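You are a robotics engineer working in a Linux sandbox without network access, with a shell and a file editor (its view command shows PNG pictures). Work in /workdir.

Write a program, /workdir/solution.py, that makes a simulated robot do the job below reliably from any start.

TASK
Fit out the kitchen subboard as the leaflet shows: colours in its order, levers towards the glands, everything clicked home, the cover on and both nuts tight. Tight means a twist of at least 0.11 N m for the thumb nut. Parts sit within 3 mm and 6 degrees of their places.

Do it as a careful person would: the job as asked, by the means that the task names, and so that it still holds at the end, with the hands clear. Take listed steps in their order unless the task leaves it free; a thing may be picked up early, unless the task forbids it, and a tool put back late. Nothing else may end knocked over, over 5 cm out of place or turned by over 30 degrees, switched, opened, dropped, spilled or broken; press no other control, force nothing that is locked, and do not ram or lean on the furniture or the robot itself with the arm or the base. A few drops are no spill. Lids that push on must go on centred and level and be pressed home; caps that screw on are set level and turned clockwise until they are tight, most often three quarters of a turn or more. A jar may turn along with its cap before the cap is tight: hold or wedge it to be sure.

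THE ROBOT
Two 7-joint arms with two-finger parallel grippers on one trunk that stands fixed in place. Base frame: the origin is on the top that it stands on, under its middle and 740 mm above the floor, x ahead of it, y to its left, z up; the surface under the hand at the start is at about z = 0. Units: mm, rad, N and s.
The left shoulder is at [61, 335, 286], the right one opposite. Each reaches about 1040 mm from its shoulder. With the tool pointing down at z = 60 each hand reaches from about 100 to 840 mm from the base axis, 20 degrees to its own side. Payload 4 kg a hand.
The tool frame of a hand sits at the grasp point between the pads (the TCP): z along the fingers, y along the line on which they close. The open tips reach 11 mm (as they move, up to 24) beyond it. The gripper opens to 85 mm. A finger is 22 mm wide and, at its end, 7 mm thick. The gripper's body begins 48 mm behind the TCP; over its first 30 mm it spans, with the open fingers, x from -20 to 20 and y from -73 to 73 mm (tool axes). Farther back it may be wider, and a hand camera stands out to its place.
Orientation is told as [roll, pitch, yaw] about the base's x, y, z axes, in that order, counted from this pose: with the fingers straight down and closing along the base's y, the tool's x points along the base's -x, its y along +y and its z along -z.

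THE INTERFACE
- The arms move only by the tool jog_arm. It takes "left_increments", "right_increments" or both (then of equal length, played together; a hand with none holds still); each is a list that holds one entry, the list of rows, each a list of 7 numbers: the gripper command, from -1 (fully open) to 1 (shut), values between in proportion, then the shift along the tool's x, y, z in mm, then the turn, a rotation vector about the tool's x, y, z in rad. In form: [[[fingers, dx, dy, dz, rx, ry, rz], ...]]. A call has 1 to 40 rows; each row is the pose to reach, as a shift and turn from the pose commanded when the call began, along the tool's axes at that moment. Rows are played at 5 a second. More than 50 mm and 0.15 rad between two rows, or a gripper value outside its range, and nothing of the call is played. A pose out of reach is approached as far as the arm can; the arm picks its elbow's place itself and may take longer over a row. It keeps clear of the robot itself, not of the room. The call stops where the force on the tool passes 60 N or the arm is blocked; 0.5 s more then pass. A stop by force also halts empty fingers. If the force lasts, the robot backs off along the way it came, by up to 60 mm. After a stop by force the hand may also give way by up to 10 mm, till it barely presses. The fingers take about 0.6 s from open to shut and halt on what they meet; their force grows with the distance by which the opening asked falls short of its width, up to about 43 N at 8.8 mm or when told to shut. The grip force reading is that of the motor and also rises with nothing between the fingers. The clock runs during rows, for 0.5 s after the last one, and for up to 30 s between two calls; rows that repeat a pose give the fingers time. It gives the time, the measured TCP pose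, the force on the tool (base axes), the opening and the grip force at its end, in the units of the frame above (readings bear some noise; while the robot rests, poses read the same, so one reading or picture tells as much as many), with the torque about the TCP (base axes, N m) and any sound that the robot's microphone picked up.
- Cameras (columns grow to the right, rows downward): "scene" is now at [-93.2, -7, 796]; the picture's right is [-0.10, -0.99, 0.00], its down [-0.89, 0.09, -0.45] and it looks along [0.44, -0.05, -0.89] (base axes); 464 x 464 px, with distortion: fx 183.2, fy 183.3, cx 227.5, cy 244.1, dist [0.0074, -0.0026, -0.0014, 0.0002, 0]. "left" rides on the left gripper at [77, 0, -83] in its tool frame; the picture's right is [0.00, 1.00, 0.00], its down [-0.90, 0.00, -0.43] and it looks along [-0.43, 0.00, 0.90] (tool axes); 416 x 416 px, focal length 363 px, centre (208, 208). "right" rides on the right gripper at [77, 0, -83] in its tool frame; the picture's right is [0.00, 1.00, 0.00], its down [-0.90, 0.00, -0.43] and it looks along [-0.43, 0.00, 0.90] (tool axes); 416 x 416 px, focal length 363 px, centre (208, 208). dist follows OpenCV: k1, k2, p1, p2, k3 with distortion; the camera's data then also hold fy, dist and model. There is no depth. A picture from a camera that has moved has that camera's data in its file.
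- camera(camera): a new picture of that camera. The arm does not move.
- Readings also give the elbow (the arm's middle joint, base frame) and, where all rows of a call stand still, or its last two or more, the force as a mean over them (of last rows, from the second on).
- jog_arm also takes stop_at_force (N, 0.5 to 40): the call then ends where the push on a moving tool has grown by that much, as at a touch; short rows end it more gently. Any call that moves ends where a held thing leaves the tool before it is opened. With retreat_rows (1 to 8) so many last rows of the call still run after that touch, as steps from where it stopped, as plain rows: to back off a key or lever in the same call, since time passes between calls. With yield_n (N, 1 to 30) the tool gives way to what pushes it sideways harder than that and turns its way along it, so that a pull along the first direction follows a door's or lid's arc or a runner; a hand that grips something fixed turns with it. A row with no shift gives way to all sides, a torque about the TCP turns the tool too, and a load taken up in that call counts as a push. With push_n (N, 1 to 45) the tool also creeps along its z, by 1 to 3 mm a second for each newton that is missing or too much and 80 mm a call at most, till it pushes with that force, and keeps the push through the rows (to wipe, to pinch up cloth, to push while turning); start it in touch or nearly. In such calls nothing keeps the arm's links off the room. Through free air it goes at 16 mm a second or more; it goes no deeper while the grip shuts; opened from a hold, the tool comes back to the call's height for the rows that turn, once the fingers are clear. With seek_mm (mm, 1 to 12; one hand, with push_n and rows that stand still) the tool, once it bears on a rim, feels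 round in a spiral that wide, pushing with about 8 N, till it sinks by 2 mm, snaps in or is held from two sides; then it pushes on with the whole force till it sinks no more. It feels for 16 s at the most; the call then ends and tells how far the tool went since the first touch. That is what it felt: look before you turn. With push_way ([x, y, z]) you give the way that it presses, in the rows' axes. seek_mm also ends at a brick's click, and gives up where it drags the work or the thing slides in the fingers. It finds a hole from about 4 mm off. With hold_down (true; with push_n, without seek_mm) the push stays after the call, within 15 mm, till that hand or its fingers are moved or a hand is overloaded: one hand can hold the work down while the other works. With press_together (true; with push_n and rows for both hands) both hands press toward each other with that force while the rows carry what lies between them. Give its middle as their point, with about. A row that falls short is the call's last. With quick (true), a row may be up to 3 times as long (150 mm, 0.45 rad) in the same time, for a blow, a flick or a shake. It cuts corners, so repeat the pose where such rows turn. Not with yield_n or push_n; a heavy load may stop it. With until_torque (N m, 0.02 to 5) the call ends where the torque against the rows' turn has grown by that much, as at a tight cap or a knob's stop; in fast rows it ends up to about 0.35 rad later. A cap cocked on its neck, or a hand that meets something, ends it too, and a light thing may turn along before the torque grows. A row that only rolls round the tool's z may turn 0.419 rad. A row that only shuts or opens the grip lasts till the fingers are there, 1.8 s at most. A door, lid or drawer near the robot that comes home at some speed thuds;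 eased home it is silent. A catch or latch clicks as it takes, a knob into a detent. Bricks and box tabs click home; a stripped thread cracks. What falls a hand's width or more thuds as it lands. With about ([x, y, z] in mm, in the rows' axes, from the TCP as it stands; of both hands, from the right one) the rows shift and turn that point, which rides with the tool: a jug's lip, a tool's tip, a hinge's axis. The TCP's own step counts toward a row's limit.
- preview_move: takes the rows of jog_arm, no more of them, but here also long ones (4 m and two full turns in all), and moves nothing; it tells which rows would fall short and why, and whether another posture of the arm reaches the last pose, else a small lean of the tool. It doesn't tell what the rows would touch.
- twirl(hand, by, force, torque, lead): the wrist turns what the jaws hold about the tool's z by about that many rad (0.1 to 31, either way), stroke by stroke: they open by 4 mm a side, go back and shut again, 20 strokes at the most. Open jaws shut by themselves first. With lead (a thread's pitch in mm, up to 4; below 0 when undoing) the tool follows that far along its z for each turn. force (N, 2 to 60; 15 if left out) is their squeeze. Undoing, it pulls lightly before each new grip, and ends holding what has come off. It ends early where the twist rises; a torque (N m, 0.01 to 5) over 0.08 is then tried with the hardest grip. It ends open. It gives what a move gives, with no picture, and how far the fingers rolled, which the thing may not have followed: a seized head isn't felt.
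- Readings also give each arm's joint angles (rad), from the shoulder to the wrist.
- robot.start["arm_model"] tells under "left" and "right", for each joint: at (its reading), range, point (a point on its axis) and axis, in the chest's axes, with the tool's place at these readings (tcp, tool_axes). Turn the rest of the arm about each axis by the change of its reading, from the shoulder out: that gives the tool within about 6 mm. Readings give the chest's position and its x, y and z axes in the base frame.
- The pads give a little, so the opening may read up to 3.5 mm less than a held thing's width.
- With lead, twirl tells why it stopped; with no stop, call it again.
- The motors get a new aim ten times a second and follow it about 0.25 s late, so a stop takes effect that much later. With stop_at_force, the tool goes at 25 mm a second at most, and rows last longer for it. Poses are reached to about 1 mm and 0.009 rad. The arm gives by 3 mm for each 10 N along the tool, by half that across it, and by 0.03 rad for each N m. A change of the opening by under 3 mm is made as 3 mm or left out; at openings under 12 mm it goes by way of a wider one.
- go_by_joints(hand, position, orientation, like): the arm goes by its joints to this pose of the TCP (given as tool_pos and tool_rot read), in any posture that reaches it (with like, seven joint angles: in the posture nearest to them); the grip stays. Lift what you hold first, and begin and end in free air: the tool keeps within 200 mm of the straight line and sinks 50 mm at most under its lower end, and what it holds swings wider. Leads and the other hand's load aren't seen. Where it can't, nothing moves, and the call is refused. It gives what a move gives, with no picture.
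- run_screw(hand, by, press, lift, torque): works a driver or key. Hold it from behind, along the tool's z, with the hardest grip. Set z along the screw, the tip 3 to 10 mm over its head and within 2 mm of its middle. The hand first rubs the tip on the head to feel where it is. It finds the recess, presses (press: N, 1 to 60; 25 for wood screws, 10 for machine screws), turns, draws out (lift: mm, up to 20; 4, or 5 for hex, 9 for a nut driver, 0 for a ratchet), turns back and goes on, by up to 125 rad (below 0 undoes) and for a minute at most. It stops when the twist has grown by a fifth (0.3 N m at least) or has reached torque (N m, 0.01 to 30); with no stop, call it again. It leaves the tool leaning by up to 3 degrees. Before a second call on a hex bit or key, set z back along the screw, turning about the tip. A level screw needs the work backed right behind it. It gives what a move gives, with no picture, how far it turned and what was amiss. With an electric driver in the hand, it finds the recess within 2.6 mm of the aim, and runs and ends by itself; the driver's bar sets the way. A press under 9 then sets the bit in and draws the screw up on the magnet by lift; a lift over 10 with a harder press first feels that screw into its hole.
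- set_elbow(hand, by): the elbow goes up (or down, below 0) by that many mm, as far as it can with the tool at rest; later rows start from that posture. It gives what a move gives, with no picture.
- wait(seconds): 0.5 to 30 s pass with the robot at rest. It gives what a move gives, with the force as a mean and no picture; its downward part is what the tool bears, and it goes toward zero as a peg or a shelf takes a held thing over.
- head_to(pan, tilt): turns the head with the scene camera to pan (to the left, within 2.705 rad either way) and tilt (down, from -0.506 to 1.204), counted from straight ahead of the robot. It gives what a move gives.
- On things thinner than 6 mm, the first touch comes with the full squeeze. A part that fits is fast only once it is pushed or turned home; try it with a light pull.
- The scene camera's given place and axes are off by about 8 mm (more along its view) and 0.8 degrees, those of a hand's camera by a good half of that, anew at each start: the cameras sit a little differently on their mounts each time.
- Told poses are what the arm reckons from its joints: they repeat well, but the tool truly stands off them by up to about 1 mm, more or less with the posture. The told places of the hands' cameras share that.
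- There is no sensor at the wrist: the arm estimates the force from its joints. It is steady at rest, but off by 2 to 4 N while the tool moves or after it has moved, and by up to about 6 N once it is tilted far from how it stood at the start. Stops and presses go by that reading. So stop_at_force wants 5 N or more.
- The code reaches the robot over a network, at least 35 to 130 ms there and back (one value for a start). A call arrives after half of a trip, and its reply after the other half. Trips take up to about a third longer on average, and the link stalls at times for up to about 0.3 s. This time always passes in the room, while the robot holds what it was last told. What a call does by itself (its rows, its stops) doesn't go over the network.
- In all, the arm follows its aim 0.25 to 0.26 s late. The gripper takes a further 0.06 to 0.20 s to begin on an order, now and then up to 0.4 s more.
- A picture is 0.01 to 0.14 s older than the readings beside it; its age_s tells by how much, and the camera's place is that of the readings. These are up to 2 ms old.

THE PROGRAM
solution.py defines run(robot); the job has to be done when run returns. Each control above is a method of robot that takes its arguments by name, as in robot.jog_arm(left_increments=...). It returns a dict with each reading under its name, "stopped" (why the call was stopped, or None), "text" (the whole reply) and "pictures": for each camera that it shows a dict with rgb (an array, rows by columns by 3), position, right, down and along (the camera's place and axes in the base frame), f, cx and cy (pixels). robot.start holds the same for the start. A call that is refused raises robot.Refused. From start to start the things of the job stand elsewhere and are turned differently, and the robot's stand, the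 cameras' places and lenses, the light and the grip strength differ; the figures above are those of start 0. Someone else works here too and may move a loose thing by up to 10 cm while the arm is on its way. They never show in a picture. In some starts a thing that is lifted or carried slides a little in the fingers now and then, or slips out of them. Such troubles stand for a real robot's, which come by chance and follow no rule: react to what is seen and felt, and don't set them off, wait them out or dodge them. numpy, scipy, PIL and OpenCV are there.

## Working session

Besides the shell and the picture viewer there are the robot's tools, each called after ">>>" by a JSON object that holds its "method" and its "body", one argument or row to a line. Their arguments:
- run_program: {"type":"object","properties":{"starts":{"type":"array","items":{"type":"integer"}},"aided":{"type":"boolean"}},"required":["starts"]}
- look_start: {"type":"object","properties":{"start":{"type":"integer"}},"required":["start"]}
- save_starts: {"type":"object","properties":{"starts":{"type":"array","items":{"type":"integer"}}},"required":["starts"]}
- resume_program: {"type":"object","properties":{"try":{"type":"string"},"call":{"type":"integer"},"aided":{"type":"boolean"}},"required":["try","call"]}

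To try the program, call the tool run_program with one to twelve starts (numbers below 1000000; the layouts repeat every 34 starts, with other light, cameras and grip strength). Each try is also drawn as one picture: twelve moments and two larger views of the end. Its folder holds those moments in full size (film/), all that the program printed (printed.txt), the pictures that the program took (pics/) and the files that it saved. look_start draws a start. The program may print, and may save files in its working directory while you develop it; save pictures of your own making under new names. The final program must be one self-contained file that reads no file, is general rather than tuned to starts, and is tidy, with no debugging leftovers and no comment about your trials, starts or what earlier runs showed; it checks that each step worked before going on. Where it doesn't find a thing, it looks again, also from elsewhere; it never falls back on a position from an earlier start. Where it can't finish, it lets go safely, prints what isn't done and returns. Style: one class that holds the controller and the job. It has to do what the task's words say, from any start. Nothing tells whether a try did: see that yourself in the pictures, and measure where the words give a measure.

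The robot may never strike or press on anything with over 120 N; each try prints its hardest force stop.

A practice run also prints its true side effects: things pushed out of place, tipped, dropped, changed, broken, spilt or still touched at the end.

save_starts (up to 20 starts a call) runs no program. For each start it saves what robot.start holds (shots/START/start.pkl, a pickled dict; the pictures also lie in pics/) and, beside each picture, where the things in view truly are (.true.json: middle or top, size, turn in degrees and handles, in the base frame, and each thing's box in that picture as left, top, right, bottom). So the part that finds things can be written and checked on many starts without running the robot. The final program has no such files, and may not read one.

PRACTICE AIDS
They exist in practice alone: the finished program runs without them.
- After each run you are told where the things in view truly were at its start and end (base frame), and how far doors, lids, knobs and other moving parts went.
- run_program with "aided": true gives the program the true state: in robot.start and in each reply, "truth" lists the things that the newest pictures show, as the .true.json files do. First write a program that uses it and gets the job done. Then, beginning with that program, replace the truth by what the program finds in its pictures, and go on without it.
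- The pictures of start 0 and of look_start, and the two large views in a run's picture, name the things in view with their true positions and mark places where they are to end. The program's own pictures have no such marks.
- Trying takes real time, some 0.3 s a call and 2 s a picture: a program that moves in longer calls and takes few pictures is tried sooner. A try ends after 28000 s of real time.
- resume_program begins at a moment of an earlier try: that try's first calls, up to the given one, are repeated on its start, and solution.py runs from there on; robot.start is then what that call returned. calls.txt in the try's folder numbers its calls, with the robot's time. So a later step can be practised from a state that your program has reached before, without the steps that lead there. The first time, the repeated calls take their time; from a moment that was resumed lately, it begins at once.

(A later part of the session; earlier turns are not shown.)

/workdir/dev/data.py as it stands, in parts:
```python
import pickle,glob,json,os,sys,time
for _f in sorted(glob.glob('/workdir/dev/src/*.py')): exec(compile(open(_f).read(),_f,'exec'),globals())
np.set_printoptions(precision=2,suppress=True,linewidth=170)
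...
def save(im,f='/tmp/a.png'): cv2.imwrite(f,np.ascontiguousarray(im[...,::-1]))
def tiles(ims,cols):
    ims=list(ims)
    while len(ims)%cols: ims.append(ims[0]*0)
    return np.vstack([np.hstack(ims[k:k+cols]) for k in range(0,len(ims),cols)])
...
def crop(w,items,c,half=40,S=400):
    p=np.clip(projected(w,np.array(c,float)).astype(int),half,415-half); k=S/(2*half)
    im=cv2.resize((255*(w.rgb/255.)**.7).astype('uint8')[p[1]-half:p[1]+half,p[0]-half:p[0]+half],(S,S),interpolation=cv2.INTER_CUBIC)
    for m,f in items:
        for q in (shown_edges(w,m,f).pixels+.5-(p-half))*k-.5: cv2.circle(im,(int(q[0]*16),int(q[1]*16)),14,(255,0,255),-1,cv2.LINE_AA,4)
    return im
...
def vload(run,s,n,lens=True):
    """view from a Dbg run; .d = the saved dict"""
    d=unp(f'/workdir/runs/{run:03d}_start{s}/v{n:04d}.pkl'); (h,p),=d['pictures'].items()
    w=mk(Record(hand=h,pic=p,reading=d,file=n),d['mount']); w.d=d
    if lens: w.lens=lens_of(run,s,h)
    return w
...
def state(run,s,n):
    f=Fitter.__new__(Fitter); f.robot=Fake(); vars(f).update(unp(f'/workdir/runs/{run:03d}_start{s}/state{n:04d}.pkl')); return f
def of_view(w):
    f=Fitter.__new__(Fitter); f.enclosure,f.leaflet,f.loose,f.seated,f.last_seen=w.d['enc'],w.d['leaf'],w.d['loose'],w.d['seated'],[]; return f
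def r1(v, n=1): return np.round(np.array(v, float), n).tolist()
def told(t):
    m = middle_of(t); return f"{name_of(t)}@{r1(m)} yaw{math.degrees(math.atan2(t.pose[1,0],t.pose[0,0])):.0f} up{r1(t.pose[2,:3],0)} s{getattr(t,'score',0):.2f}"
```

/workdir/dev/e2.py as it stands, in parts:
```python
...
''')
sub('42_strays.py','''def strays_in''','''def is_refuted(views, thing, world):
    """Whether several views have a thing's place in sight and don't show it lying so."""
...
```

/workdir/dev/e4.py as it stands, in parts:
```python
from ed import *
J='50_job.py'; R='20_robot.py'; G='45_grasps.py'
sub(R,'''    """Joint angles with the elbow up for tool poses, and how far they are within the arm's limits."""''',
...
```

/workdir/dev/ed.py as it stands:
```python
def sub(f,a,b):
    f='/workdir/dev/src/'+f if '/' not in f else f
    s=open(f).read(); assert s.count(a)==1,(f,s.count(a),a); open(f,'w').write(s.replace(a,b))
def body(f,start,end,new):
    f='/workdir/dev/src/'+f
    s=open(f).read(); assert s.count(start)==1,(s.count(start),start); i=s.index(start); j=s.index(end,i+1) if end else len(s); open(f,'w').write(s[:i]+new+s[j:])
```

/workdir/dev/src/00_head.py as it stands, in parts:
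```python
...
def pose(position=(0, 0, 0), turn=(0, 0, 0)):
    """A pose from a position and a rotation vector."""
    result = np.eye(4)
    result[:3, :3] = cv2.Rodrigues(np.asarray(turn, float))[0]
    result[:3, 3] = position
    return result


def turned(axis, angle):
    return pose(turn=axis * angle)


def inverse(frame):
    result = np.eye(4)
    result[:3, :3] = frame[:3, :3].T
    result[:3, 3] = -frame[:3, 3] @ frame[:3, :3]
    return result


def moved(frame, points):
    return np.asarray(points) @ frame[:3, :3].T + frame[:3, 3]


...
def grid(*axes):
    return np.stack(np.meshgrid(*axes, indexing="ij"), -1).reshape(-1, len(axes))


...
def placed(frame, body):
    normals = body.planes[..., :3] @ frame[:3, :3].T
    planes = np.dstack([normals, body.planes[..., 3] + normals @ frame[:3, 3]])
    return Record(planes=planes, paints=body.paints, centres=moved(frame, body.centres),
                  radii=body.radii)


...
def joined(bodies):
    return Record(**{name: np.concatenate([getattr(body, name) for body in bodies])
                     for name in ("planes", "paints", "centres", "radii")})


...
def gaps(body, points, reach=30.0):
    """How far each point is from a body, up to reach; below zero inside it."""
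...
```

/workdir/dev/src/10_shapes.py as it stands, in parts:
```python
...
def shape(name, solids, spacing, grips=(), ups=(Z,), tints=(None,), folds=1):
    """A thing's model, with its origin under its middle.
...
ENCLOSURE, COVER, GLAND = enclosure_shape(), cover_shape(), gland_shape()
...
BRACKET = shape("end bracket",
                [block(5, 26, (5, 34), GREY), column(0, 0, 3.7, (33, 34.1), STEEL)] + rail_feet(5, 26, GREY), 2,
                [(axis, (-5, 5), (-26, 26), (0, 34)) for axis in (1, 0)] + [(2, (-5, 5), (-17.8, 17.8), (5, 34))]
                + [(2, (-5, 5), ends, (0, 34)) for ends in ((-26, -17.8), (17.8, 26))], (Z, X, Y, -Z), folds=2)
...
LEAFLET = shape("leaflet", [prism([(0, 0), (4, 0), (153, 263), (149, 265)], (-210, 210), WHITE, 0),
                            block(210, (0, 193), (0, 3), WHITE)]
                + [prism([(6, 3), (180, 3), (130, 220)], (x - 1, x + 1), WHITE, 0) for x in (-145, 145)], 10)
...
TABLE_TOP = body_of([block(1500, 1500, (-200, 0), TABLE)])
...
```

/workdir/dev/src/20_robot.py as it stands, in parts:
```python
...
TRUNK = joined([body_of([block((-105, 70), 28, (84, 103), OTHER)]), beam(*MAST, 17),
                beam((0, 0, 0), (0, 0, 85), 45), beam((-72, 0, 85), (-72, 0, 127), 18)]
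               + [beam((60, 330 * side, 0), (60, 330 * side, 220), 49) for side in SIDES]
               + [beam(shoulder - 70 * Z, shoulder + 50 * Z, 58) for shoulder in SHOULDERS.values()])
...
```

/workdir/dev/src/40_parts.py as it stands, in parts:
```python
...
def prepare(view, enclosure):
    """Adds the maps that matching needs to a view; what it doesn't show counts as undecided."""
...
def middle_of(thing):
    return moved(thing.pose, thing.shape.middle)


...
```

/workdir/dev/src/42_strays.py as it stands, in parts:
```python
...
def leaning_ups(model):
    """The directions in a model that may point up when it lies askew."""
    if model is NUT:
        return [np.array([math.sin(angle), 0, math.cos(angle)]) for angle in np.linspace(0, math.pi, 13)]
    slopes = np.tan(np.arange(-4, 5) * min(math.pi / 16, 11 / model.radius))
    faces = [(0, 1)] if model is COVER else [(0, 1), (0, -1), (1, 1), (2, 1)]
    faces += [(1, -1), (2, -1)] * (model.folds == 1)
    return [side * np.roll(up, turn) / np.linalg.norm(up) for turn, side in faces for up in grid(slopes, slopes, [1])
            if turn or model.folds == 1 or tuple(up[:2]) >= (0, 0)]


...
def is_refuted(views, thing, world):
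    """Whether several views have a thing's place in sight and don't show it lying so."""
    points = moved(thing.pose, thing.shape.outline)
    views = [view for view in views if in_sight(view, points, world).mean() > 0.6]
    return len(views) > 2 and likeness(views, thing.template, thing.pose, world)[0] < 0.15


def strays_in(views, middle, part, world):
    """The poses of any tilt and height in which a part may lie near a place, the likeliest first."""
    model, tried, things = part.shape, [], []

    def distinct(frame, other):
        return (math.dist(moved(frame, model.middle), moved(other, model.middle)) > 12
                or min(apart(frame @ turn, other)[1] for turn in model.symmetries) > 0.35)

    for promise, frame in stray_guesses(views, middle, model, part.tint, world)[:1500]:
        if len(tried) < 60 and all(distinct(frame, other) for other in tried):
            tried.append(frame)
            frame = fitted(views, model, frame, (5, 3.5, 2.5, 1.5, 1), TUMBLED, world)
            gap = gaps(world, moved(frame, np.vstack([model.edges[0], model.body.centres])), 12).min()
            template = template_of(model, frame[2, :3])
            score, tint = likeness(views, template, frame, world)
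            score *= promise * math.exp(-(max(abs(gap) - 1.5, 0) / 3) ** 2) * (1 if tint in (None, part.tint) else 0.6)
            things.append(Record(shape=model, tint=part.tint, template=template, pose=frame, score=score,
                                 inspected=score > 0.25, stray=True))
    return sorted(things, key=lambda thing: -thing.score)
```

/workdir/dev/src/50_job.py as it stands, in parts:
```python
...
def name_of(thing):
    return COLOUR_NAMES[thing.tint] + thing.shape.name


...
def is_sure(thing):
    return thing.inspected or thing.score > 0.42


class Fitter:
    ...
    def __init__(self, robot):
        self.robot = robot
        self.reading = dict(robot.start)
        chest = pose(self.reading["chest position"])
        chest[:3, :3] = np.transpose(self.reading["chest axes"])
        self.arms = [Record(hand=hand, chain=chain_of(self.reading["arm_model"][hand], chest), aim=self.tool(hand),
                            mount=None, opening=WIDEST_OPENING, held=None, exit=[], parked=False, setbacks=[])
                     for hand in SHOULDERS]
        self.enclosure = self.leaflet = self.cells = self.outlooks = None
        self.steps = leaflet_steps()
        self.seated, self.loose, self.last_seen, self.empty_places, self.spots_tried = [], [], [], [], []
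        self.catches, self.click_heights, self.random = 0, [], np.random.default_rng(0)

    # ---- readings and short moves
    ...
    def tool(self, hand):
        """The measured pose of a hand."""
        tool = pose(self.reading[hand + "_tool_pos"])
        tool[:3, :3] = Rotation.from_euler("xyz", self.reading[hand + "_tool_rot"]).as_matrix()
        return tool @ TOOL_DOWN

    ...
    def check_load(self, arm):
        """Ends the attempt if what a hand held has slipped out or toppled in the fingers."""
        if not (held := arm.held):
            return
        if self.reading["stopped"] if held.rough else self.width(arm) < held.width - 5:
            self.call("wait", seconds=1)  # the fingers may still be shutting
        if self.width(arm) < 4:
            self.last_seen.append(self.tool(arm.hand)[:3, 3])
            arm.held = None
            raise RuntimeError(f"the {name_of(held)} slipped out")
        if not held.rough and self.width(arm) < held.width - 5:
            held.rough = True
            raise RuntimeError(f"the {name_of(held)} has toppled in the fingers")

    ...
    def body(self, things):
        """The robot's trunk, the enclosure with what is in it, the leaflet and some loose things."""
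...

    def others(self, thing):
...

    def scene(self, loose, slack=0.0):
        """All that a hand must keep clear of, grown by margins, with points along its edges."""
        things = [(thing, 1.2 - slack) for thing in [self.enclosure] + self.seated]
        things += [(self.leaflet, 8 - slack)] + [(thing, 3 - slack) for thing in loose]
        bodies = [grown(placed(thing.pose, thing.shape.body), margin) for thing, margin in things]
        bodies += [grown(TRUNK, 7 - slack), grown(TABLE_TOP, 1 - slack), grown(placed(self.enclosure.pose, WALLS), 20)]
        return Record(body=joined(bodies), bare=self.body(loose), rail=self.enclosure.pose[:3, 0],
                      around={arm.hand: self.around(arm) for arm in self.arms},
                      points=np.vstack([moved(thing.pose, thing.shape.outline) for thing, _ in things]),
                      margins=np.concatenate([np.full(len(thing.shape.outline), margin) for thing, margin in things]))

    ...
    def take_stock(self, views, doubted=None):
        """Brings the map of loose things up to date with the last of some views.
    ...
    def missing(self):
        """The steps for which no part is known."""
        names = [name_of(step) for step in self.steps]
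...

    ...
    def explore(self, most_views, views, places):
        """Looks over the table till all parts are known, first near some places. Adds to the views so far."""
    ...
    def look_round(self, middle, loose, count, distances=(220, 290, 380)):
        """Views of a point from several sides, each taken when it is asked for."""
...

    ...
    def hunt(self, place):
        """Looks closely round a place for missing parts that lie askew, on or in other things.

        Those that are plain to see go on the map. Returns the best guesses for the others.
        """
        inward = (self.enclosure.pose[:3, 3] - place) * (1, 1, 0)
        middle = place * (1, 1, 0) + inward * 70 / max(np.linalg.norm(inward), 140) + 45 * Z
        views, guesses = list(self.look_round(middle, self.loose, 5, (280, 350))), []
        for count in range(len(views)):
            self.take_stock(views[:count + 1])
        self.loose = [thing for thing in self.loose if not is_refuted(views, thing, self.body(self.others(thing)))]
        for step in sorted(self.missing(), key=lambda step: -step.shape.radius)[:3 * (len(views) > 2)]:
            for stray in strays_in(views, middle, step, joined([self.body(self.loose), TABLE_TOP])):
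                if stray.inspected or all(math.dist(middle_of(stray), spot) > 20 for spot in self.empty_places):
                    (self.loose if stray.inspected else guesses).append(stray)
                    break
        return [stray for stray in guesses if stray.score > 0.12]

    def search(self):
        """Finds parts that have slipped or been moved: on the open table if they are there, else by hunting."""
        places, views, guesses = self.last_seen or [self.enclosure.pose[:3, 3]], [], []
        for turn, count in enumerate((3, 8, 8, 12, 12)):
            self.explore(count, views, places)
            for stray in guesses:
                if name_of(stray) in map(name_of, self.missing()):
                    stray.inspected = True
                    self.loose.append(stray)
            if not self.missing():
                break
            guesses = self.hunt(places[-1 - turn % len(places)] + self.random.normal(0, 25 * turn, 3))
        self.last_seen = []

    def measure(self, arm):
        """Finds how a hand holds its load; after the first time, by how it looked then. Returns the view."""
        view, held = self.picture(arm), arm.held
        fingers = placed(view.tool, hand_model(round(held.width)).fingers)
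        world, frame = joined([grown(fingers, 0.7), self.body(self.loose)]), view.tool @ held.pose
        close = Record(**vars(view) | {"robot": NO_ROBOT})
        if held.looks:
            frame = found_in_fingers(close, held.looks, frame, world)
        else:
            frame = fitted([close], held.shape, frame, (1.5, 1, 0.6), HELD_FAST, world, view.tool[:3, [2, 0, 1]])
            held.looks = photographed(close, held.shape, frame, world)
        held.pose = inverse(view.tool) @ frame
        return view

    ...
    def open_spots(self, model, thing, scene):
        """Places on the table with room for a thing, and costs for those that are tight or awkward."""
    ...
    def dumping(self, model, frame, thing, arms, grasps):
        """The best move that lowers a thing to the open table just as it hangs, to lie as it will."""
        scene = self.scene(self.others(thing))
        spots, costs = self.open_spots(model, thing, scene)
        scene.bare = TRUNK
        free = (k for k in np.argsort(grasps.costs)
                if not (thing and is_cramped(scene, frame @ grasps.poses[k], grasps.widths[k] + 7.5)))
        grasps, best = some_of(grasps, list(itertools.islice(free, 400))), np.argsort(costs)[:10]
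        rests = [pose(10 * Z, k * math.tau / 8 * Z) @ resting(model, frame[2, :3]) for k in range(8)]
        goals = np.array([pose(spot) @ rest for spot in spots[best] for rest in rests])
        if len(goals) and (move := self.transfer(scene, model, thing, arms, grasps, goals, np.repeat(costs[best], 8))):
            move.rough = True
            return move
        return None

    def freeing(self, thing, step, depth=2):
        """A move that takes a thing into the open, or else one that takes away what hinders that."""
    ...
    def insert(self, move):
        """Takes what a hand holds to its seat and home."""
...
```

View /tmp/a.png

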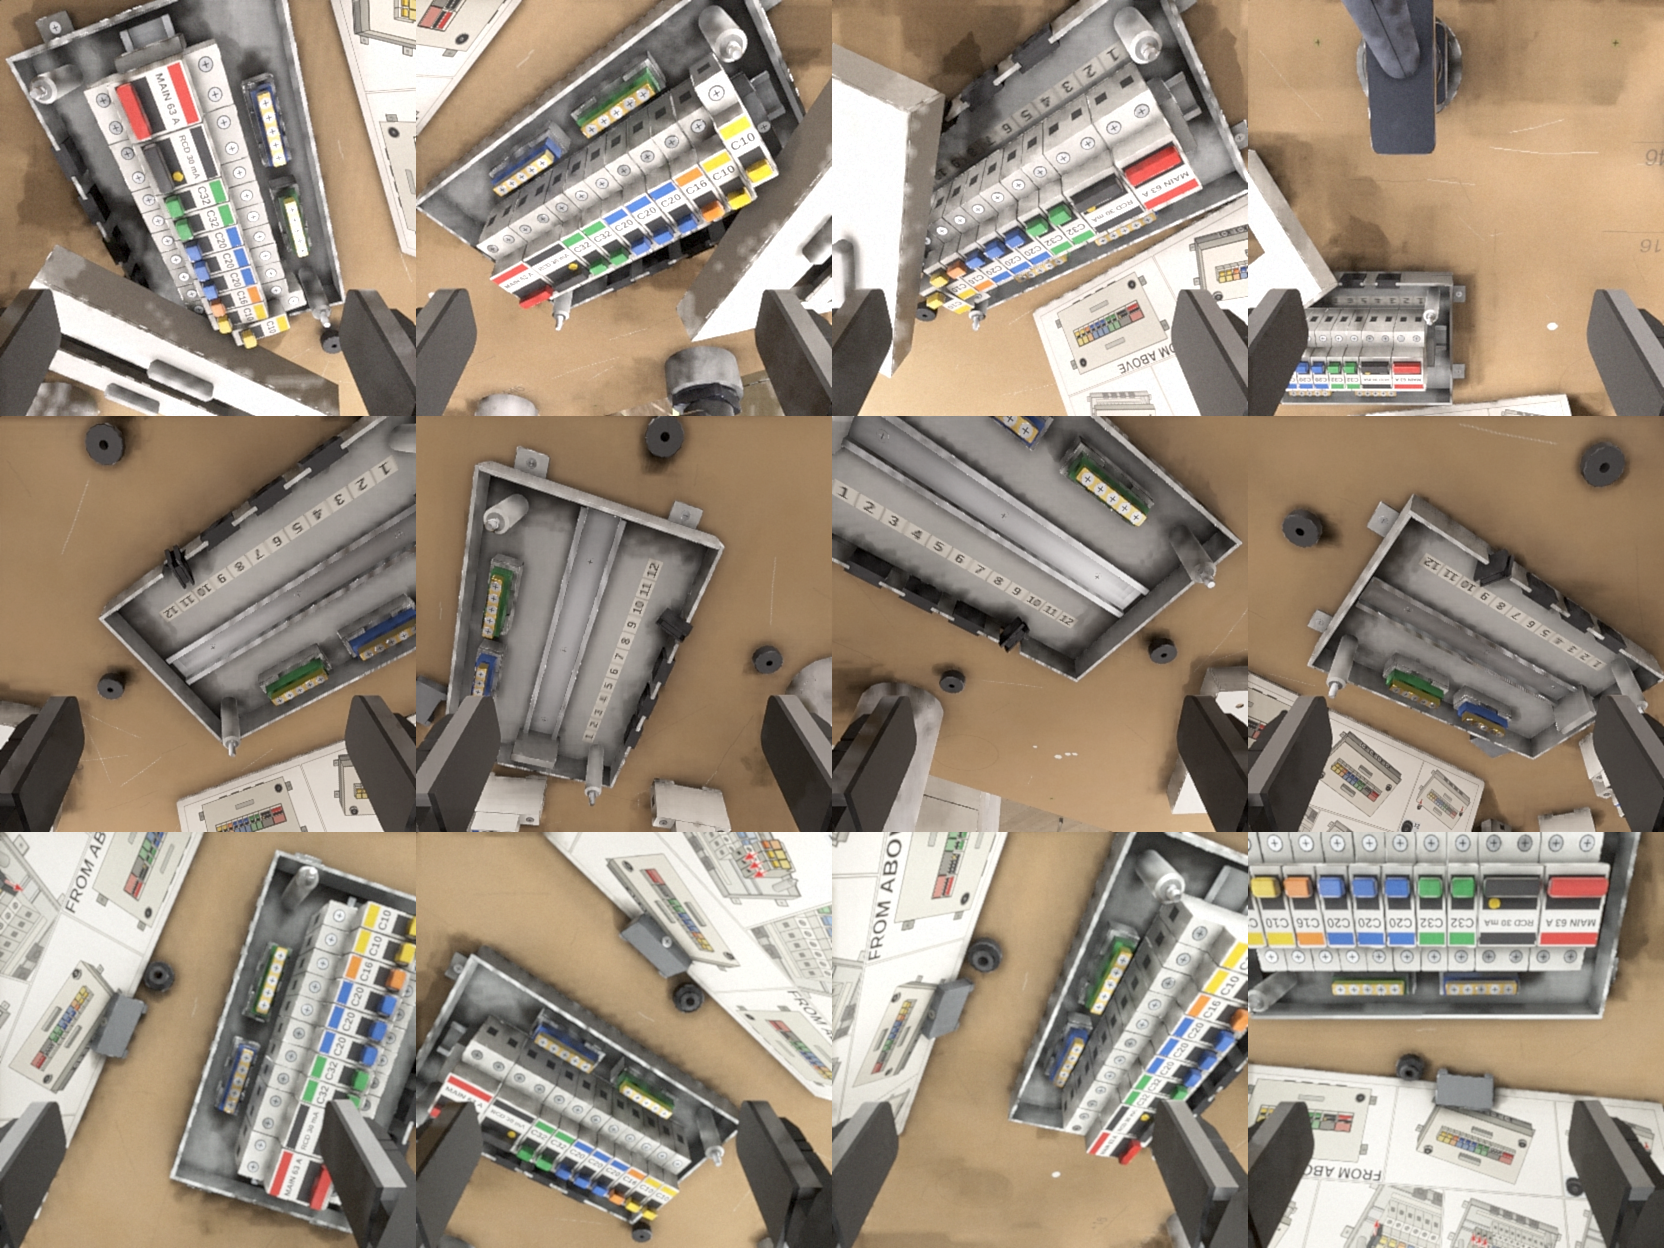

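```bash
cd /workdir; export OMP_NUM_THREADS=1; ls runs/020_start37/state08*.pkl runs/020_start43/state0[1-4]*.pkl runs/020_start39/state0[78]*.pkl | xargs -n1 basename | tr '\n' ' '; sed -n '/^def template_of/,/^def sightings/p' dev/src/40_parts.py; sed -n '/^def overlap/,/^def /p' dev/src/40_parts.py
```

```text
state0817.pkl state0850.pkl state0883.pkl state0707.pkl state0722.pkl state0876.pkl state0100.pkl state0118.pkl state0142.pkl state0166.pkl state0178.pkl state0181.pkl state0202.pkl state0220.pkl state0246.pkl state0259.pkl state0273.pkl state0276.pkl state0312.pkl state0319.pkl state0382.pkl state0417.pkl state0453.pkl state0486.pkl def template_of(model, up):
    """What shows of a resting model from above, set out round a key spot of one paint."""
    frame, step = resting(model, up), model.spacing / 2
    steps = np.arange(-model.radius - 2, model.radius + 2, step)
    above = grid(steps, steps, [200])
    distance, paints, _ = cast(placed(frame, model.body), above, -Z)
    tops, paints = above - distance[:, None] * Z, paints.reshape(len(steps), -1)
    depth = sum(step * cv2.distanceTransform(np.uint8(paints == paint), cv2.DIST_L2, 5)
                for paint in np.unique(paints) if paint not in (TABLE, OTHER)).ravel()
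    paints = paints.ravel()
    tinted = depth * (paints == TINT)
    rim = 0 < tinted.max() < 2.4
    key = np.argmax(depth + (0 if rim else 2 * tinted))
    deep = (depth > 2.4) | rim & (tinted == tinted.max())
    patches = {paint: np.random.default_rng(0).permutation(tops[deep & (paints == paint)])[:40]
               for paint in np.unique(paints[deep])}
    sky = Record(camera=pose(3000 * Z) @ TOOL_DOWN, focal=np.full(2, 3000.0), centre=np.full(2, 500.0),
                 size=np.full(2, 1000), robot=NO_ROBOT)
    edges = shown_edges(sky, model, frame)
    some = slice(None, None, len(edges.points) // 70 + 1)
    shift = pose(tops[key] * (-1, -1, 0))
    half_turn = model.folds > 1 and abs(up[2]) == 1
    sides = model.high - model.low
    usual = up[2] == 1 or up[2] == 0 and abs(up) @ sides == min(sides)
    return Record(model=model, frame=shift @ frame, paint=paints[key], height=tops[key, 2], radius=depth[key], rim=rim,
                  patches={paint: moved(shift, points) for paint, points in patches.items()},
                  edges=moved(shift @ frame, edges.points[some]), edge_count=len(edges.points),
                  usual=1.0 if usual else 0.95 if up[2] and TINT not in model.body.paints else 0.8,
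                  ways=np.c_[edges.normals[some, ::-1], np.zeros(len(edges.normals[some]))],
                  yaws=np.arange(0, math.tau / (model.folds if half_turn else 1), min(0.2, 5 / model.radius)))


TEMPLATES = [template_of(model, up) for model in KINDS for up in model.ups]


def chances_of(view, template, paint):
    """How well each pixel agrees with a paint of a template. A narrow rim may look dark in the shade."""
    if paint != TINT:
        return view.chances[paint]
    return np.max([view.chances[tint] for tint in template.model.tints] + [0.7 * template.rim * view.chances[DARK]], 0)


def proposals(view, responses, template, allowed, world):
    """Scores and poses at which a template's paints and edges match a view.

    allowed tells which of some points may belong to the thing.
    """
    model = template.model
    scale = view.focal[0] / max(view.camera[2, 3] - template.height, 100)
    size, stride = max(2, round(template.radius * scale)), max(2, round(1.3 * model.spacing * scale))
    keyed = cv2.blur(chances_of(view, template, template.paint), (size, size))[::stride, ::stride] > 0.55
    rays = rays_through(view, np.argwhere(keyed)[:, ::-1] * stride)
    rays = rays[rays[:, 2] < -0.6]
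    seeds = view.camera[:3, 3] + rays * (template.height - view.camera[2, 3]) / rays[:, 2:]
    seeds = seeds[allowed(seeds)]
    seeds = seeds[in_sight(view, seeds, world) & (gaps(world, seeds, 3) > 2)]
    places = np.c_[np.repeat(seeds[:, :2], len(template.yaws), 0), np.tile(template.yaws, len(seeds))]
    scores = np.ones(len(places))
    for paint, points in template.patches.items():
        pixels = laid_out(view, points[:12], places)
        scores *= (0.1 + looked_up(chances_of(view, template, paint), pixels).mean(1)) ** (1 / len(template.patches))
    keep = np.argsort(-scores + 0.02 * np.sin(np.arange(len(scores))))[:4000]
    keep = keep[scores[keep] > 0.55]
    places, scores = places[keep], scores[keep]
    pixels = laid_out(view, template.edges, places)
    along = laid_out(view, template.edges + template.ways, places) - pixels
    shown = looked_up(responses, pixels, edge_bin(along[..., ::-1] * (-1, 1)))
    scores *= shown.mean(1)
    found = []
    while len(found) < 12 and scores.max(initial=0) > 0.5:
        best = scores.argmax()
        found.append((scores[best], on_table(places[best]) @ template.frame))
        scores[np.linalg.norm(places[:, :2] - places[best, :2], axis=1) < 0.4 * model.radius] = 0
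    return found


def tint_of(model, redness, blueness):
    """The one of a model's tints that comes nearest to a colour."""
    if DARK in model.tints:
        return RED if redness + 0.6 * blueness > 0.25 else DARK
    hue = math.atan2(blueness, redness)
    return min(model.tints, key=lambda tint: abs(wrapped(math.radians(PALETTE[tint][0]) - hue)))


def likeness(views, template, frame, world):
    """How well a pose agrees with the pictures, from 0 to 1, and the tint that they show.

    Its edges and paints count, that there is nothing unexplained just outside its outline, and
    that no picture shows the bare table in its place.
    """
    model, carried = template.model, frame @ inverse(template.frame)
    everything = joined([placed(frame, model.body), world])
    total, weights, missing, tones = 0.0, 0.0, 0.0, []
    for view in views:
        tops = {paint: moved(carried, points) for paint, points in template.patches.items()}
        tops = {paint: projected(view, points[in_sight(view, points, everything)]) for paint, points in tops.items()}
        tops = {paint: pixels for paint, pixels in tops.items() if len(pixels) > len(template.patches[paint]) / 4}
        if not tops:
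            continue
        edges = matched_edges(view, model, frame, 2, world)
        weight = len(edges.points) / template.edge_count * 300 / math.dist(view.camera[:3, 3], frame[:3, 3])
        agreement = 1.0
        for paint, pixels in tops.items():
            behind = cast(world, view.camera[:3, 3], rays_through(view, pixels))[1]
            anyway = (behind == paint) | (behind == WHITE) & (paint == GREY)
            chances = looked_up(chances_of(view, template, paint), pixels) * np.where(anyway, 0.4, 1)
            agreement *= (0.1 + 0.9 * chances.mean()) ** (1 / len(tops))
        ring = (edges.pixels + 3 * edges.outward[:, None] * edges.normals)[edges.outward != 0]
        ring = ring[cast(everything, view.camera[:3, 3], rays_through(view, ring), 1.0)[0] > 1e5]
        bare = (looked_up(view.chances[TABLE], ring).sum() + 2) / (len(ring) + 2.5)
        total += weight * support(edges) * agreement * (0.3 + 0.7 * bare)
        weights += weight
        missing = max(missing, looked_up(view.chances[TABLE], np.vstack(list(tops.values()))).mean())
        if TINT in tops:
            clear = np.max([looked_up(view.chances[tint], tops[TINT]) for tint in model.tints], 0) > 0.4
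            tones.extend(looked_up(view.tones, tops[TINT][clear]))
    tint = tint_of(model, *np.median(tones, 0)[:2]) if len(tones) > 2 else None
    return total / (weights + 0.15) * min(1, 1.15 - missing), tint


def sighting(views, template, frame, world):
    """A thing fitted to the views that show it best."""
    marks = moved(frame @ inverse(template.frame), np.vstack([points[:8] for points in template.patches.values()]))
    rays = [view.camera[:3, 3] - marks.mean(0) for view in views]
    merits = [in_sight(view, marks, world).mean() * ray[2] / (ray @ ray) for view, ray in zip(views, rays)]
    views = [views[k] for k in np.argsort(merits)[::-1][:5] if merits[k] > 0.25 * max(merits)]
    score, tint = 0.0, None
    if views:
        frame = fitted(views[:3], template.model, frame, world=world)
        surface, core = (gaps(world, moved(frame, points), 1).min()
                         for points in (template.model.outline, template.model.body.centres))
        if surface > -1.5 and core > -0.5:
            score, tint = likeness(views, template, frame, world)
    return Record(shape=template.model, template=template, pose=frame, tint=tint,
                  score=score * template.usual, fresh=True, inspected=False, stray=False)


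def as_lying(part, frame):
    """A part that was set down in a resting pose, as a thing on the map."""
    ways = [(frame @ turn, template) for turn in part.shape.symmetries for template in TEMPLATES
            if template.model is part.shape]
    frame, template = max(ways, key=lambda way: way[0][2, :3] @ way[1].frame[2, :3])
    return Record(shape=part.shape, tint=part.tint, pose=frame, template=template, score=1.0, inspected=True,
                  stray=False)


def sits_right(views, part, world):
    """Whether pictures show a part in its pose, the right way round and in its colour."""
    model, template, scores = part.shape, template_of(part.shape, Z), []
    for turn in (0, math.pi):
        start = part.pose @ turned(Z, turn)
        frame = fitted(views, model, start, (2.5, 1.5, 1, 0.6), SEATED, world)
        (score, tint), (distance, angle) = likeness(views, template, frame, world), apart(frame, start)
        scores.append(score * (distance < 3.5 and angle < 0.1 and tint in (None, part.tint)))
    return scores[0] > 0.25 and (model.folds > 1 or scores[0] > scores[1])


def middle_of(thing):
    return moved(thing.pose, thing.shape.middle)


def overlap(first, second):
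    """Whether one of two things on the table would lie in, on or under the other."""
    if math.dist(middle_of(first), middle_of(second)) > first.shape.radius + second.shape.radius:
        return False
    return any(heights(placed(one.pose, one.shape.body),
                       moved(two.pose, np.vstack([two.shape.outline, two.shape.body.centres])), -1.0).any()
               for one, two in ((first, second), (second, first)))


def is_gone(view, thing, world):
    """Whether a view shows the bare table where a thing should be."""
    tops = moved(thing.pose @ inverse(thing.template.frame), np.vstack(list(thing.template.patches.values())))
    shown = tops[in_sight(view, tops, world)]
    return len(shown) > len(tops) / 2 and looked_up(view.chances[TABLE], projected(view, shown)).mean() > 0.65


def alike(first, second, distance):
    """Whether two guesses are much the same."""
    return (first.template is second.template and math.dist(first.pose[:3, 3], second.pose[:3, 3]) < distance
            and min(apart(first.pose @ turn, second.pose)[1] for turn in first.shape.symmetries) < 0.2)


def sightings(views, world, allowed, expected, least=0.33):
def overlap(first, second):
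    """Whether one of two things on the table would lie in, on or under the other."""
    if math.dist(middle_of(first), middle_of(second)) > first.shape.radius + second.shape.radius:
        return False
    return any(heights(placed(one.pose, one.shape.body),
                       moved(two.pose, np.vstack([two.shape.outline, two.shape.body.centres])), -1.0).any()
               for one, two in ((first, second), (second, first)))


def is_gone(view, thing, world):
```

```bash
cd /workdir; export OMP_NUM_THREADS=1; cat > dev/t_f.py <<'E'
import sys; sys.path.insert(0,'/workdir/dev')
from data import *
run,s,n0,place=20,43,int(sys.argv[1]),None
L=open(f'/workdir/runs/020_start{s}/log.txt').read().split('\n')
hunts=[]
for i,l in enumerate(L):
    if l.startswith('  hunt ['):
        ns=[]
        for m in L[i+1:]:
            if 'hunted' in m: break
            if 'picture' in m: ns.append(int(m.split()[0]))
        hunts.append((np.array(eval(l[7:l.index(']')+1])),ns))
for place,ns in hunts[:n0]:
    V=[vload(run,s,n) for n in ns]; f=of_view(V[-1])
    for v in V: prepare(v,f.enclosure.pose)
    inward=(f.enclosure.pose[:3,3]-place)*(1,1,0); middle=place*(1,1,0)+inward*70/max(np.linalg.norm(inward),140)+45*Z
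    part=Record(shape=GLAND,tint=None); t=time.time()
    S=strays_in(V,middle,part,joined([f.body(f.loose),TABLE_TOP]))
    print(place,ns,round(time.time()-t))
    for x in S[:5]: print('  ',r1(moved(inverse(f.enclosure.pose),middle_of(x))),told(x))
c=moved(f.enclosure.pose,(63,-88,25))
save(tiles([crop(v,[(GLAND,S[0].pose)],c,35,300) for v in V],5))
E
python dev/t_f.py 3
```

```text
[237. -24.  14.] [284, 286, 288, 290, 292] 15
   [-62.9, -88.5, 19.3] gland@[238.4, -237.5, 19.6] yaw90 up[-0.0, -0.0, 1.0] s0.14
   [-147.0, 53.7, 20.1] gland@[380.7, -153.3, 20.4] yaw-128 up[1.0, -0.0, 0.0] s0.13
   [-146.5, 56.4, 18.2] gland@[383.4, -153.9, 18.5] yaw-103 up[1.0, 0.0, -0.0] s0.13
   [-92.5, -8.2, 15.7] gland@[318.8, -207.8, 16.0] yaw90 up[0.0, 1.0, 0.0] s0.10
   [-144.5, 50.2, 31.9] gland@[377.2, -155.8, 32.2] yaw158 up[1.0, -0.0, -0.0] s0.08
[ 377. -156.   32.] [328, 330, 332, 334, 336] 16
   [86.3, 69.0, 30.1] gland@[395.9, -386.6, 30.3] yaw-56 up[1.0, 0.0, -0.0] s0.13
   [31.0, 66.3, 56.5] gland@[393.3, -331.3, 56.7] yaw142 up[1.0, -0.0, 0.0] s0.13
   [45.0, 186.7, 15.3] gland@[513.7, -345.3, 15.6] yaw-100 up[0.0, 0.0, -1.0] s0.10
   [24.0, 66.3, 55.9] gland@[393.3, -324.3, 56.1] yaw-148 up[1.0, 0.0, 0.0] s0.10
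   [40.0, 187.3, 12.7] gland@[514.3, -340.3, 13.0] yaw130 up[1.0, -0.0, 0.0] s0.09
[ 410. -132.   14.] [357, 359, 361, 363, 365] 15
   [-0.8, 195.1, 26.9] gland@[522.1, -299.5, 27.1] yaw115 up[1.0, -0.0, 0.0] s0.11
   [-96.0, 217.6, 38.9] gland@[544.6, -204.3, 39.2] yaw74 up[0.0, 0.0, 1.0] s0.10
   [5.9, 189.5, 26.7] gland@[516.5, -306.2, 27.0] yaw146 up[1.0, -0.0, -0.0] s0.08
   [9.1, -72.5, 38.6] gland@[254.5, -309.5, 38.8] yaw61 up[1.0, -0.0, -1.0] s0.07
   [-95.3, 211.9, 41.1] gland@[538.9, -205.0, 41.4] yaw-40 up[1.0, -0.0, 0.0] s0.07
```

View /tmp/a.png

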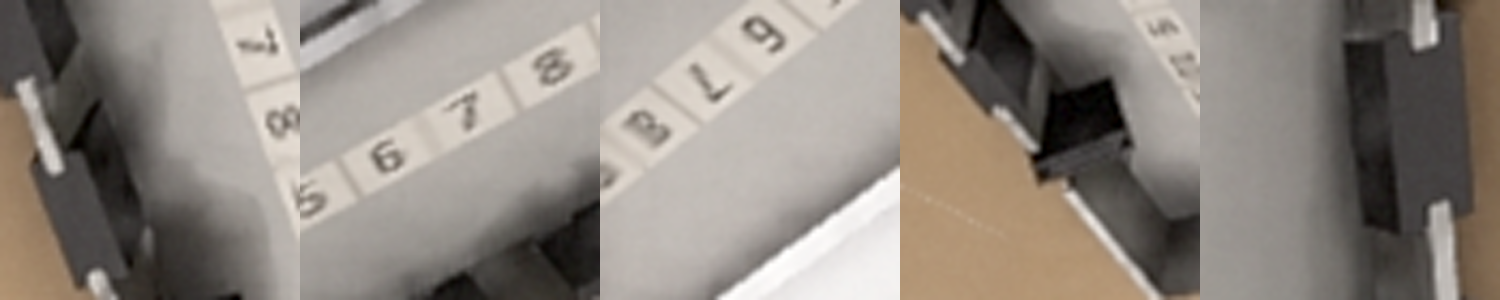

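```bash
cd /workdir; export OMP_NUM_THREADS=1; awk '/^ATTEMPT call 166/{on=1} on' runs/020_start43/log.txt | grep "ATTEMPT\|PICK\|DROP\|TROUBLE\|SEARCH\|hunt\|FOUND\|VERIFY\|new \|lost " | cut -c1-200 | head -50
```

```text
ATTEMPT call 166 step 3 gland t416 cpu 93
 PICK left gland@[213.2, -462.5, 10.0] yaw90 up[0.0, 0.0, 1.0] s0.73 w11 tilt 22>22 cost 18 open 27 SEAT
DROP 176 gland
TROUBLE the gland slipped out
SEARCH call 178 ['gland'] [[311.0, -228.0, 183.0]]
    new thumb nut@[239.1, -366.4, 12.9] yaw73 up[1.0, -0.0, -0.0] s0.34
    new gland@[236.9, -23.8, 14.0] yaw16 up[1.0, -0.0, -0.0] s0.46
FOUND 1 views ['thumb nut@[239.1, -366.4, 12.9] yaw73 up[1.0, -0.0, -0.0] s0.34', 'gland@[236.9, -23.8, 14.0] yaw16 up[1.0, -0.0, -0.0] s0.46'] missing []
ATTEMPT call 181 step 3 gland t442 cpu 98
 PICK right gland@[434.5, -471.9, 10.0] yaw106 up[0.0, 0.0, 1.0] s0.77 w11 tilt 23>22 cost 21 open 27 SEAT
ATTEMPT call 202 step 4 gland t486 cpu 101
 PICK right gland@[72.8, -418.7, 10.0] yaw-2 up[0.0, -0.0, 1.0] s0.60 w28 tilt 37>38 cost 56 open 44 to [507.0, -40.0, 2.0]
ATTEMPT call 220 step 4 gland t528 cpu 105
 PICK left gland@[506.9, -40.3, 10.3] yaw180 up[0.0, 0.0, 1.0] s1.00 w11 tilt 3>3 cost 7 open 27 SEAT
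ATTEMPT call 246 step 5 gland t575 cpu 107
 PICK left yellow breaker@[432.4, 64.9, 38.0] yaw-97 up[0.0, 0.0, 1.0] s0.56 w18 tilt 0>0 cost 105 open 34 to [587.0, 160.0, 2.0]
ATTEMPT call 259 step 5 gland t610 cpu 119
 PICK left green breaker@[211.0, -46.1, 38.0] yaw-97 up[0.0, -0.0, 1.0] s0.55 w18 tilt 3>3 cost 106 open 34 to [547.0, 40.0, 2.0]
ATTEMPT call 273 step 5 gland t651 cpu 133
 PICK left gland@[236.9, -23.8, 14.0] yaw16 up[1.0, -0.0, -0.0] s0.46 w20 tilt 38>53 cost 81 open 36 to [512.0, -129.0, 8.0]
    lost gland@[236.9, -23.8, 14.0] yaw16 up[1.0, -0.0, -0.0] s0.46
TROUBLE the gland wasn't where it had been
SEARCH call 276 ['gland'] [[237.0, -24.0, 14.0]]
  hunt [237.0, -24.0, 14.0] cpu 146
    new end bracket@[238.6, -250.2, 17.0] yaw1 up[-0.0, 0.0, 1.0] s0.37
  hunted [] weak ['gland@[377.2, -155.9, 31.8] yaw161 up[1.0, -0.0, -0.0] s0.12'] cpu 180
FOUND 16 views ['end bracket@[238.6, -250.2, 17.0] yaw1 up[-0.0, 0.0, 1.0] s0.37', 'gland@[377.2, -155.9, 31.8] yaw161 up[1.0, -0.0, -0.0] s0.12 STRAY'] missing []
ATTEMPT call 312 step 5 gland t786 cpu 201
 PICK right gland@[377.2, -155.9, 31.8] yaw161 up[1.0, -0.0, -0.0] s0.12 w11 tilt 10>23 cost 27 open 27 to [507.0, -30.0, 16.0]
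TROUBLE the fingers missed the gland
SEARCH call 319 ['gland'] [[377.0, -156.0, 32.0]]
  hunt [377.0, -156.0, 32.0] cpu 214
  hunted [] weak [] cpu 244
  hunt [410.0, -132.0, 14.0] cpu 273
  hunted [] weak ['gland@[239.1, -321.0, 19.8] yaw90 up[0.0, 0.0, 1.0] s0.19'] cpu 304
FOUND 29 views ['gland@[239.1, -321.0, 19.8] yaw90 up[0.0, 0.0, 1.0] s0.19 STRAY'] missing []
ATTEMPT call 382 step 5 gland t1053 cpu 323
TROUBLE no way to take hold of the gland was found
SEARCH call 382 ['gland'] [[239.0, -321.0, 20.0]]
  hunt [239.0, -321.0, 20.0] cpu 354
  hunted [] weak ['gland@[250.0, -423.6, 26.0] yaw-91 up[0.0, 1.0, -0.0] s0.15'] cpu 379
FOUND 16 views ['gland@[250.0, -423.6, 26.0] yaw-91 up[0.0, 1.0, -0.0] s0.15 STRAY'] missing []
ATTEMPT call 417 step 5 gland t1195 cpu 405
TROUBLE no way to take hold of the gland was found
SEARCH call 417 ['gland'] [[250.0, -424.0, 26.0]]
  hunt [250.0, -424.0, 26.0] cpu 421
  hunted [] weak ['gland@[253.5, -433.2, 19.6] yaw-0 up[-0.0, -0.0, 1.0] s0.13'] cpu 449
FOUND 16 views ['gland@[253.5, -433.2, 19.6] yaw-0 up[-0.0, -0.0, 1.0] s0.13 STRAY'] missing []
ATTEMPT call 453 step 5 gland t1331 cpu 471
TROUBLE no way to take hold of the gland was found
```

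```bash
cd /workdir; export OMP_NUM_THREADS=1; cat > dev/t_e.py <<'E'
import sys; sys.path.insert(0,'/workdir/dev')
from data import *
f=state(20,37,850); f.spots_tried=[]; f.catches=0; f.click_heights=[]
g=state(20,37,883)
for st in (f,g):
  for t in st.loose: print(told(t),t.stray)
f=g; f.spots_tried=[]; f.catches=0; f.click_heights=[]
E
python dev/t_e.py; grep -n "ATTEMPT call 8[15]\|ATTEMPT call 88" runs/020_start37/log.txt; sed -n '/^def grown/,/^def /p' dev/src/00_head.py
```

```text
cover@[385.7, -438.0, 22.8] yaw169 up[0.0, 0.0, 1.0] s0.63 False
thumb nut@[478.8, -19.4, 7.9] yaw48 up[-0.0, -0.0, 1.0] s0.50 False
thumb nut@[208.4, -175.7, 7.8] yaw-12 up[-0.0, 0.0, 1.0] s0.61 False
cover@[385.6, -438.5, 22.9] yaw169 up[0.0, 0.0, 1.0] s0.63 False
thumb nut@[208.3, -175.9, 7.8] yaw-12 up[-0.0, 0.0, 1.0] s0.61 False
thumb nut@[479.0, -19.2, 8.0] yaw-166 up[0.0, -0.0, -1.0] s0.50 False
1207:ATTEMPT call 817 step 16 end bracket t2155 cpu 609
1246:ATTEMPT call 850 step 16 end bracket t2296 cpu 687
1285:ATTEMPT call 883 step 16 end bracket t2440 cpu 767
def grown(body, margin):
    return Record(planes=body.planes + (0, 0, 0, margin), paints=body.paints, centres=body.centres,
                  radii=body.radii + 2 * margin)


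def joined(bodies):
```

```bash
cd /workdir; export OMP_NUM_THREADS=1; cat > /tmp/e.py <<'E'
from ed import *
f='50_job.py'
sub(f,'''    def scene(self, loose, slack=0.0):''','''    def scene(self, loose, slack=0.0, round_leaflet=8.0):''')
sub(f,"[(self.leaflet, 8 - slack)]","[(self.leaflet, round_leaflet - slack)]")
sub(f,'''        scene = self.scene(self.others(thing))
        spots, costs = self.open_spots(model, thing, scene)
        scene.bare = TRUNK''','''        scene = self.scene(self.others(thing), 0.5, round_leaflet=1.5)
        spots, costs = self.open_spots(model, thing, scene)
        scene.bare = TRUNK''')
E
PYTHONPATH=/workdir/dev python /tmp/e.py
cat > dev/t_e.py <<'E'
import sys; sys.path.insert(0,'/workdir/dev')
from data import *
f=state(20,37,883); f.spots_tried=[]; f.catches=0; f.click_heights=[]
V=[vload(20,37,n) for n in (858,860,862,864,866)]
for v in V: prepare(v,f.enclosure.pose)
S=strays_in(V,np.array([430,0,45.]),f.steps[0],joined([f.body(f.loose),TABLE_TOP]))
for x in S[:3]: print(told(x))
f.loose.append(S[0]); t=time.time()
m=f.freeing(S[0],f.steps[0]); print(time.time()-t)
if m: print(m.arm.hand,told(m.thing),m.width,m.rough,m.cost,m.take.opening,m.take.tool)
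print(gaps(placed(f.leaflet.pose,LEAFLET.body),moved(S[0].pose,BRACKET.outline)).min())
save(tiles([crop(v,[(BRACKET,S[0].pose),(LEAFLET,f.leaflet.pose)],middle_of(S[0]),60,320) for v in V],5))
E
python dev/t_e.py
```

```text
end bracket@[497.5, 31.1, 15.5] yaw173 up[1.0, 0.0, 1.0] s0.24
end bracket@[350.3, -17.6, 102.0] yaw179 up[0.0, 1.0, 0.0] s0.10
end bracket@[332.7, 9.5, 90.6] yaw177 up[-0.0, 0.0, -1.0] s0.09
15.06093955039978
left end bracket@[497.5, 31.1, 15.5] yaw173 up[1.0, 0.0, 1.0] s0.24 53 True 35.39729479929982 64 [[ -1.    -0.     0.   481.75]
 [  0.     1.    -0.    31.78]
 [  0.     0.    -1.    32.55]
 [  0.     0.     0.     1.  ]]
-1.748566748732003
```

View /tmp/a.png

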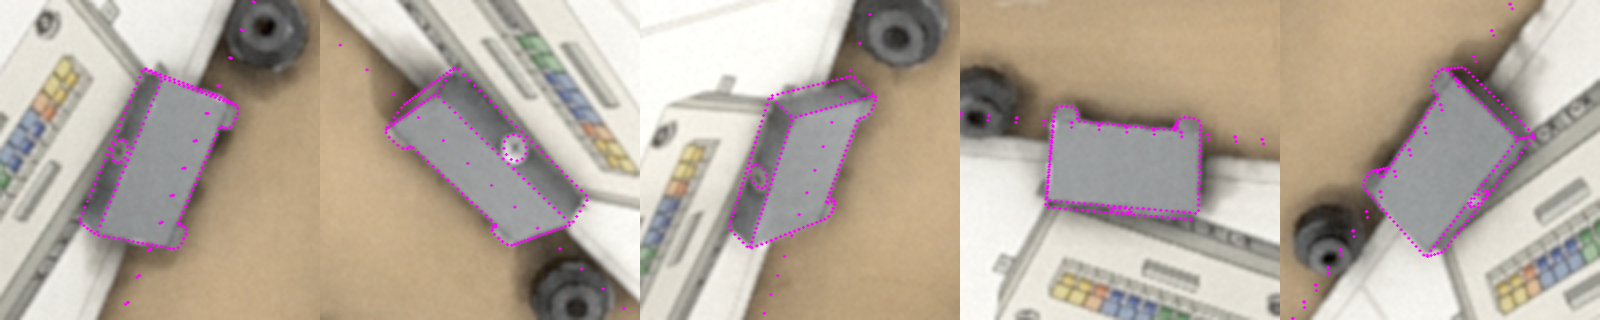

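```bash
cd /workdir; export OMP_NUM_THREADS=1; cat > /tmp/e.py <<'E'
from ed import *
f='50_job.py'
sub(f,'''        self.seated, self.loose, self.last_seen, self.empty_places, self.spots_tried = [], [], [], [], []
        self.catches, self.click_heights, self.random = 0, [], np.random.default_rng(0)
''','''        self.seated, self.loose, self.last_seen, self.last_slip = [], [], [], []
        self.empty_places, self.spots_tried, self.click_heights = [], [], []
        self.catches, self.random = 0, np.random.default_rng(0)
''')
sub(f,'''            self.last_seen.append(self.tool(arm.hand)[:3, 3])
            arm.held = None
''','''            self.last_slip = [self.tool(arm.hand)[:3, 3]]
            self.last_seen += self.last_slip
            arm.held = None
''')
body(f,"        inward = (self.enclosure.pose[:3, 3] - place)","    def measure(self, arm):",'''        inward = (self.enclosure.pose[:3, 3] - place) * (1, 1, 0)
        middle = place * (1, 1, 0) + inward * 70 / max(np.linalg.norm(inward), 140) + 45 * Z
        distances = (400, 470) if any(step.shape is COVER for step in self.missing()) else (280, 350)
        views, guesses = list(self.look_round(middle, self.loose, 5, distances)), []
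        for count in range(len(views)):
            self.take_stock(views[:count + 1])
        self.loose = [thing for thing in self.loose
                      if is_sure(thing) and not is_refuted(views, thing, self.body(self.others(thing)))]
        for step in sorted(self.missing(), key=lambda step: -step.shape.radius)[:3 * (len(views) > 2)]:
            for stray in strays_in(views, middle, step, joined([self.body(self.loose), TABLE_TOP])):
                if stray.inspected or all(math.dist(middle_of(stray), spot) > 20 for spot in self.empty_places):
                    (self.loose if stray.inspected else guesses).append(stray)
                    break
        return [stray for stray in guesses if stray.score > 0.12]

    def search(self):
        """Finds parts that have slipped or been moved: on the open table if they are there, else by hunting."""
        places, views, guesses = [self.enclosure.pose[:3, 3]] + self.last_slip + self.last_seen, [], []
        for turn, count in enumerate((3, 6, 6, 10, 10, 10)):
            self.explore(count, views, self.last_seen or places)
            for stray in sorted(guesses, key=lambda stray: -stray.score) if turn > 1 else ():
                if name_of(stray) in map(name_of, self.missing()):
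                    stray.inspected = True
                    self.loose = [thing for thing in self.loose if is_sure(thing)] + [stray]
            if not self.missing() or turn == 5:
                break
            guesses += self.hunt(places[-1 - turn % len(places)] + self.random.normal(0, 20 * turn, 3))
        self.last_seen = []

''')
f='42_strays.py'
sub(f,'''    slopes = np.tan(np.arange(-4, 5) * min(math.pi / 16, 11 / model.radius))
    faces = [(0, 1)] if model is COVER else [(0, 1), (0, -1), (1, 1), (2, 1)]
    faces += [(1, -1), (2, -1)] * (model.folds == 1)
''','''    if model is COVER:
        return [turned(axis, 0.7 * np.linalg.norm(axis))[2, :3] for axis in grid(*[np.linspace(-1, 1, 21)] * 2, [0])
                if np.linalg.norm(axis) <= 1 and tuple(axis[:2]) >= (0, 0)]
    slopes = np.tan(np.arange(-4, 5) * min(math.pi / 16, 11 / model.radius))
    faces = [(0, 1), (0, -1), (1, 1), (2, 1)] + [(1, -1), (2, -1)] * (model.folds == 1)
''')
sub(f,'''            score *= promise * math.exp(-(max(abs(gap) - 1.5, 0) / 3) ** 2) * (1 if tint in (None, part.tint) else 0.6)
''','''            score *= promise * math.exp(-(max(abs(gap) - 1.5, 0) / 3) ** 2) * (1 if tint in (None, part.tint) else 0.6)
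            score *= np.mean(gaps(world, moved(frame, model.body.centres), 1) > -1)
''')
E
PYTHONPATH=/workdir/dev python /tmp/e.py; sed -n '/^def pose/,/^def moved/p' dev/src/00_head.py;  sed -n '/^def turned/,/^def /p' dev/src/00_head.py; sed -n '/^def resting/,/^def /p' dev/src/*.py; cat dev/t_stray2.py | head -40
```

```text
def pose(position=(0, 0, 0), turn=(0, 0, 0)):
    """A pose from a position and a rotation vector."""
    result = np.eye(4)
    result[:3, :3] = cv2.Rodrigues(np.asarray(turn, float))[0]
    result[:3, 3] = position
    return result


def turned(axis, angle):
    return pose(turn=axis * angle)


def inverse(frame):
    result = np.eye(4)
    result[:3, :3] = frame[:3, :3].T
    result[:3, 3] = -frame[:3, 3] @ frame[:3, :3]
    return result


def moved(frame, points):
def turned(axis, angle):
    return pose(turn=axis * angle)


def inverse(frame):
def resting(model, up):
    """The pose of a model that lies on the table, over the origin, with one of its axes up."""
    axis = np.cross(up, Z) + 1e-9 * Y
    frame = turned(axis / np.linalg.norm(axis), math.acos(up[2])) @ pose(-model.middle)
    return pose(-moved(frame, model.outline)[:, 2].min() * Z) @ frame


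def template_of(model, up):
from t_cloud import *
C=allcases()
for k in map(int,sys.argv[1:]):
    c=C[k]; V,f,world=setup(c); t0=time.time(); G=pickle.load(open(f'/tmp/g{k}.pk','rb')); E=inverse(c.enc)
    T=stray_in(V,G,c.model,world); seen=[]; out=[]
    for t in T:
        p=moved(E,middle_of(t))
        if all(math.dist(p,q)>20 for q in seen): seen.append(p); out.append(f'| {t.score:.2f} {r1(t.raw,2)} {np.int32(np.round(p)).tolist()} tilt{math.degrees(math.acos(t.pose[2,2])):.0f}')
    print(k,c.name,'%.0fs'%(time.time()-t0),c.truth and (np.int32(np.round(moved(E,c.truth['centre']))).tolist(),c.truth['tilt']),*out[:2],flush=True)
    pickle.dump(T[0].pose,open(f'/tmp/p{k}.pk','wb'))
    save(crop(bestviews(V,middle_of(T[0]),1)[0],[(c.model,T[0].pose)],middle_of(T[0]),min(200,int(c.model.radius*1.3+25)),220),f'/tmp/s{k:02d}.png')
```

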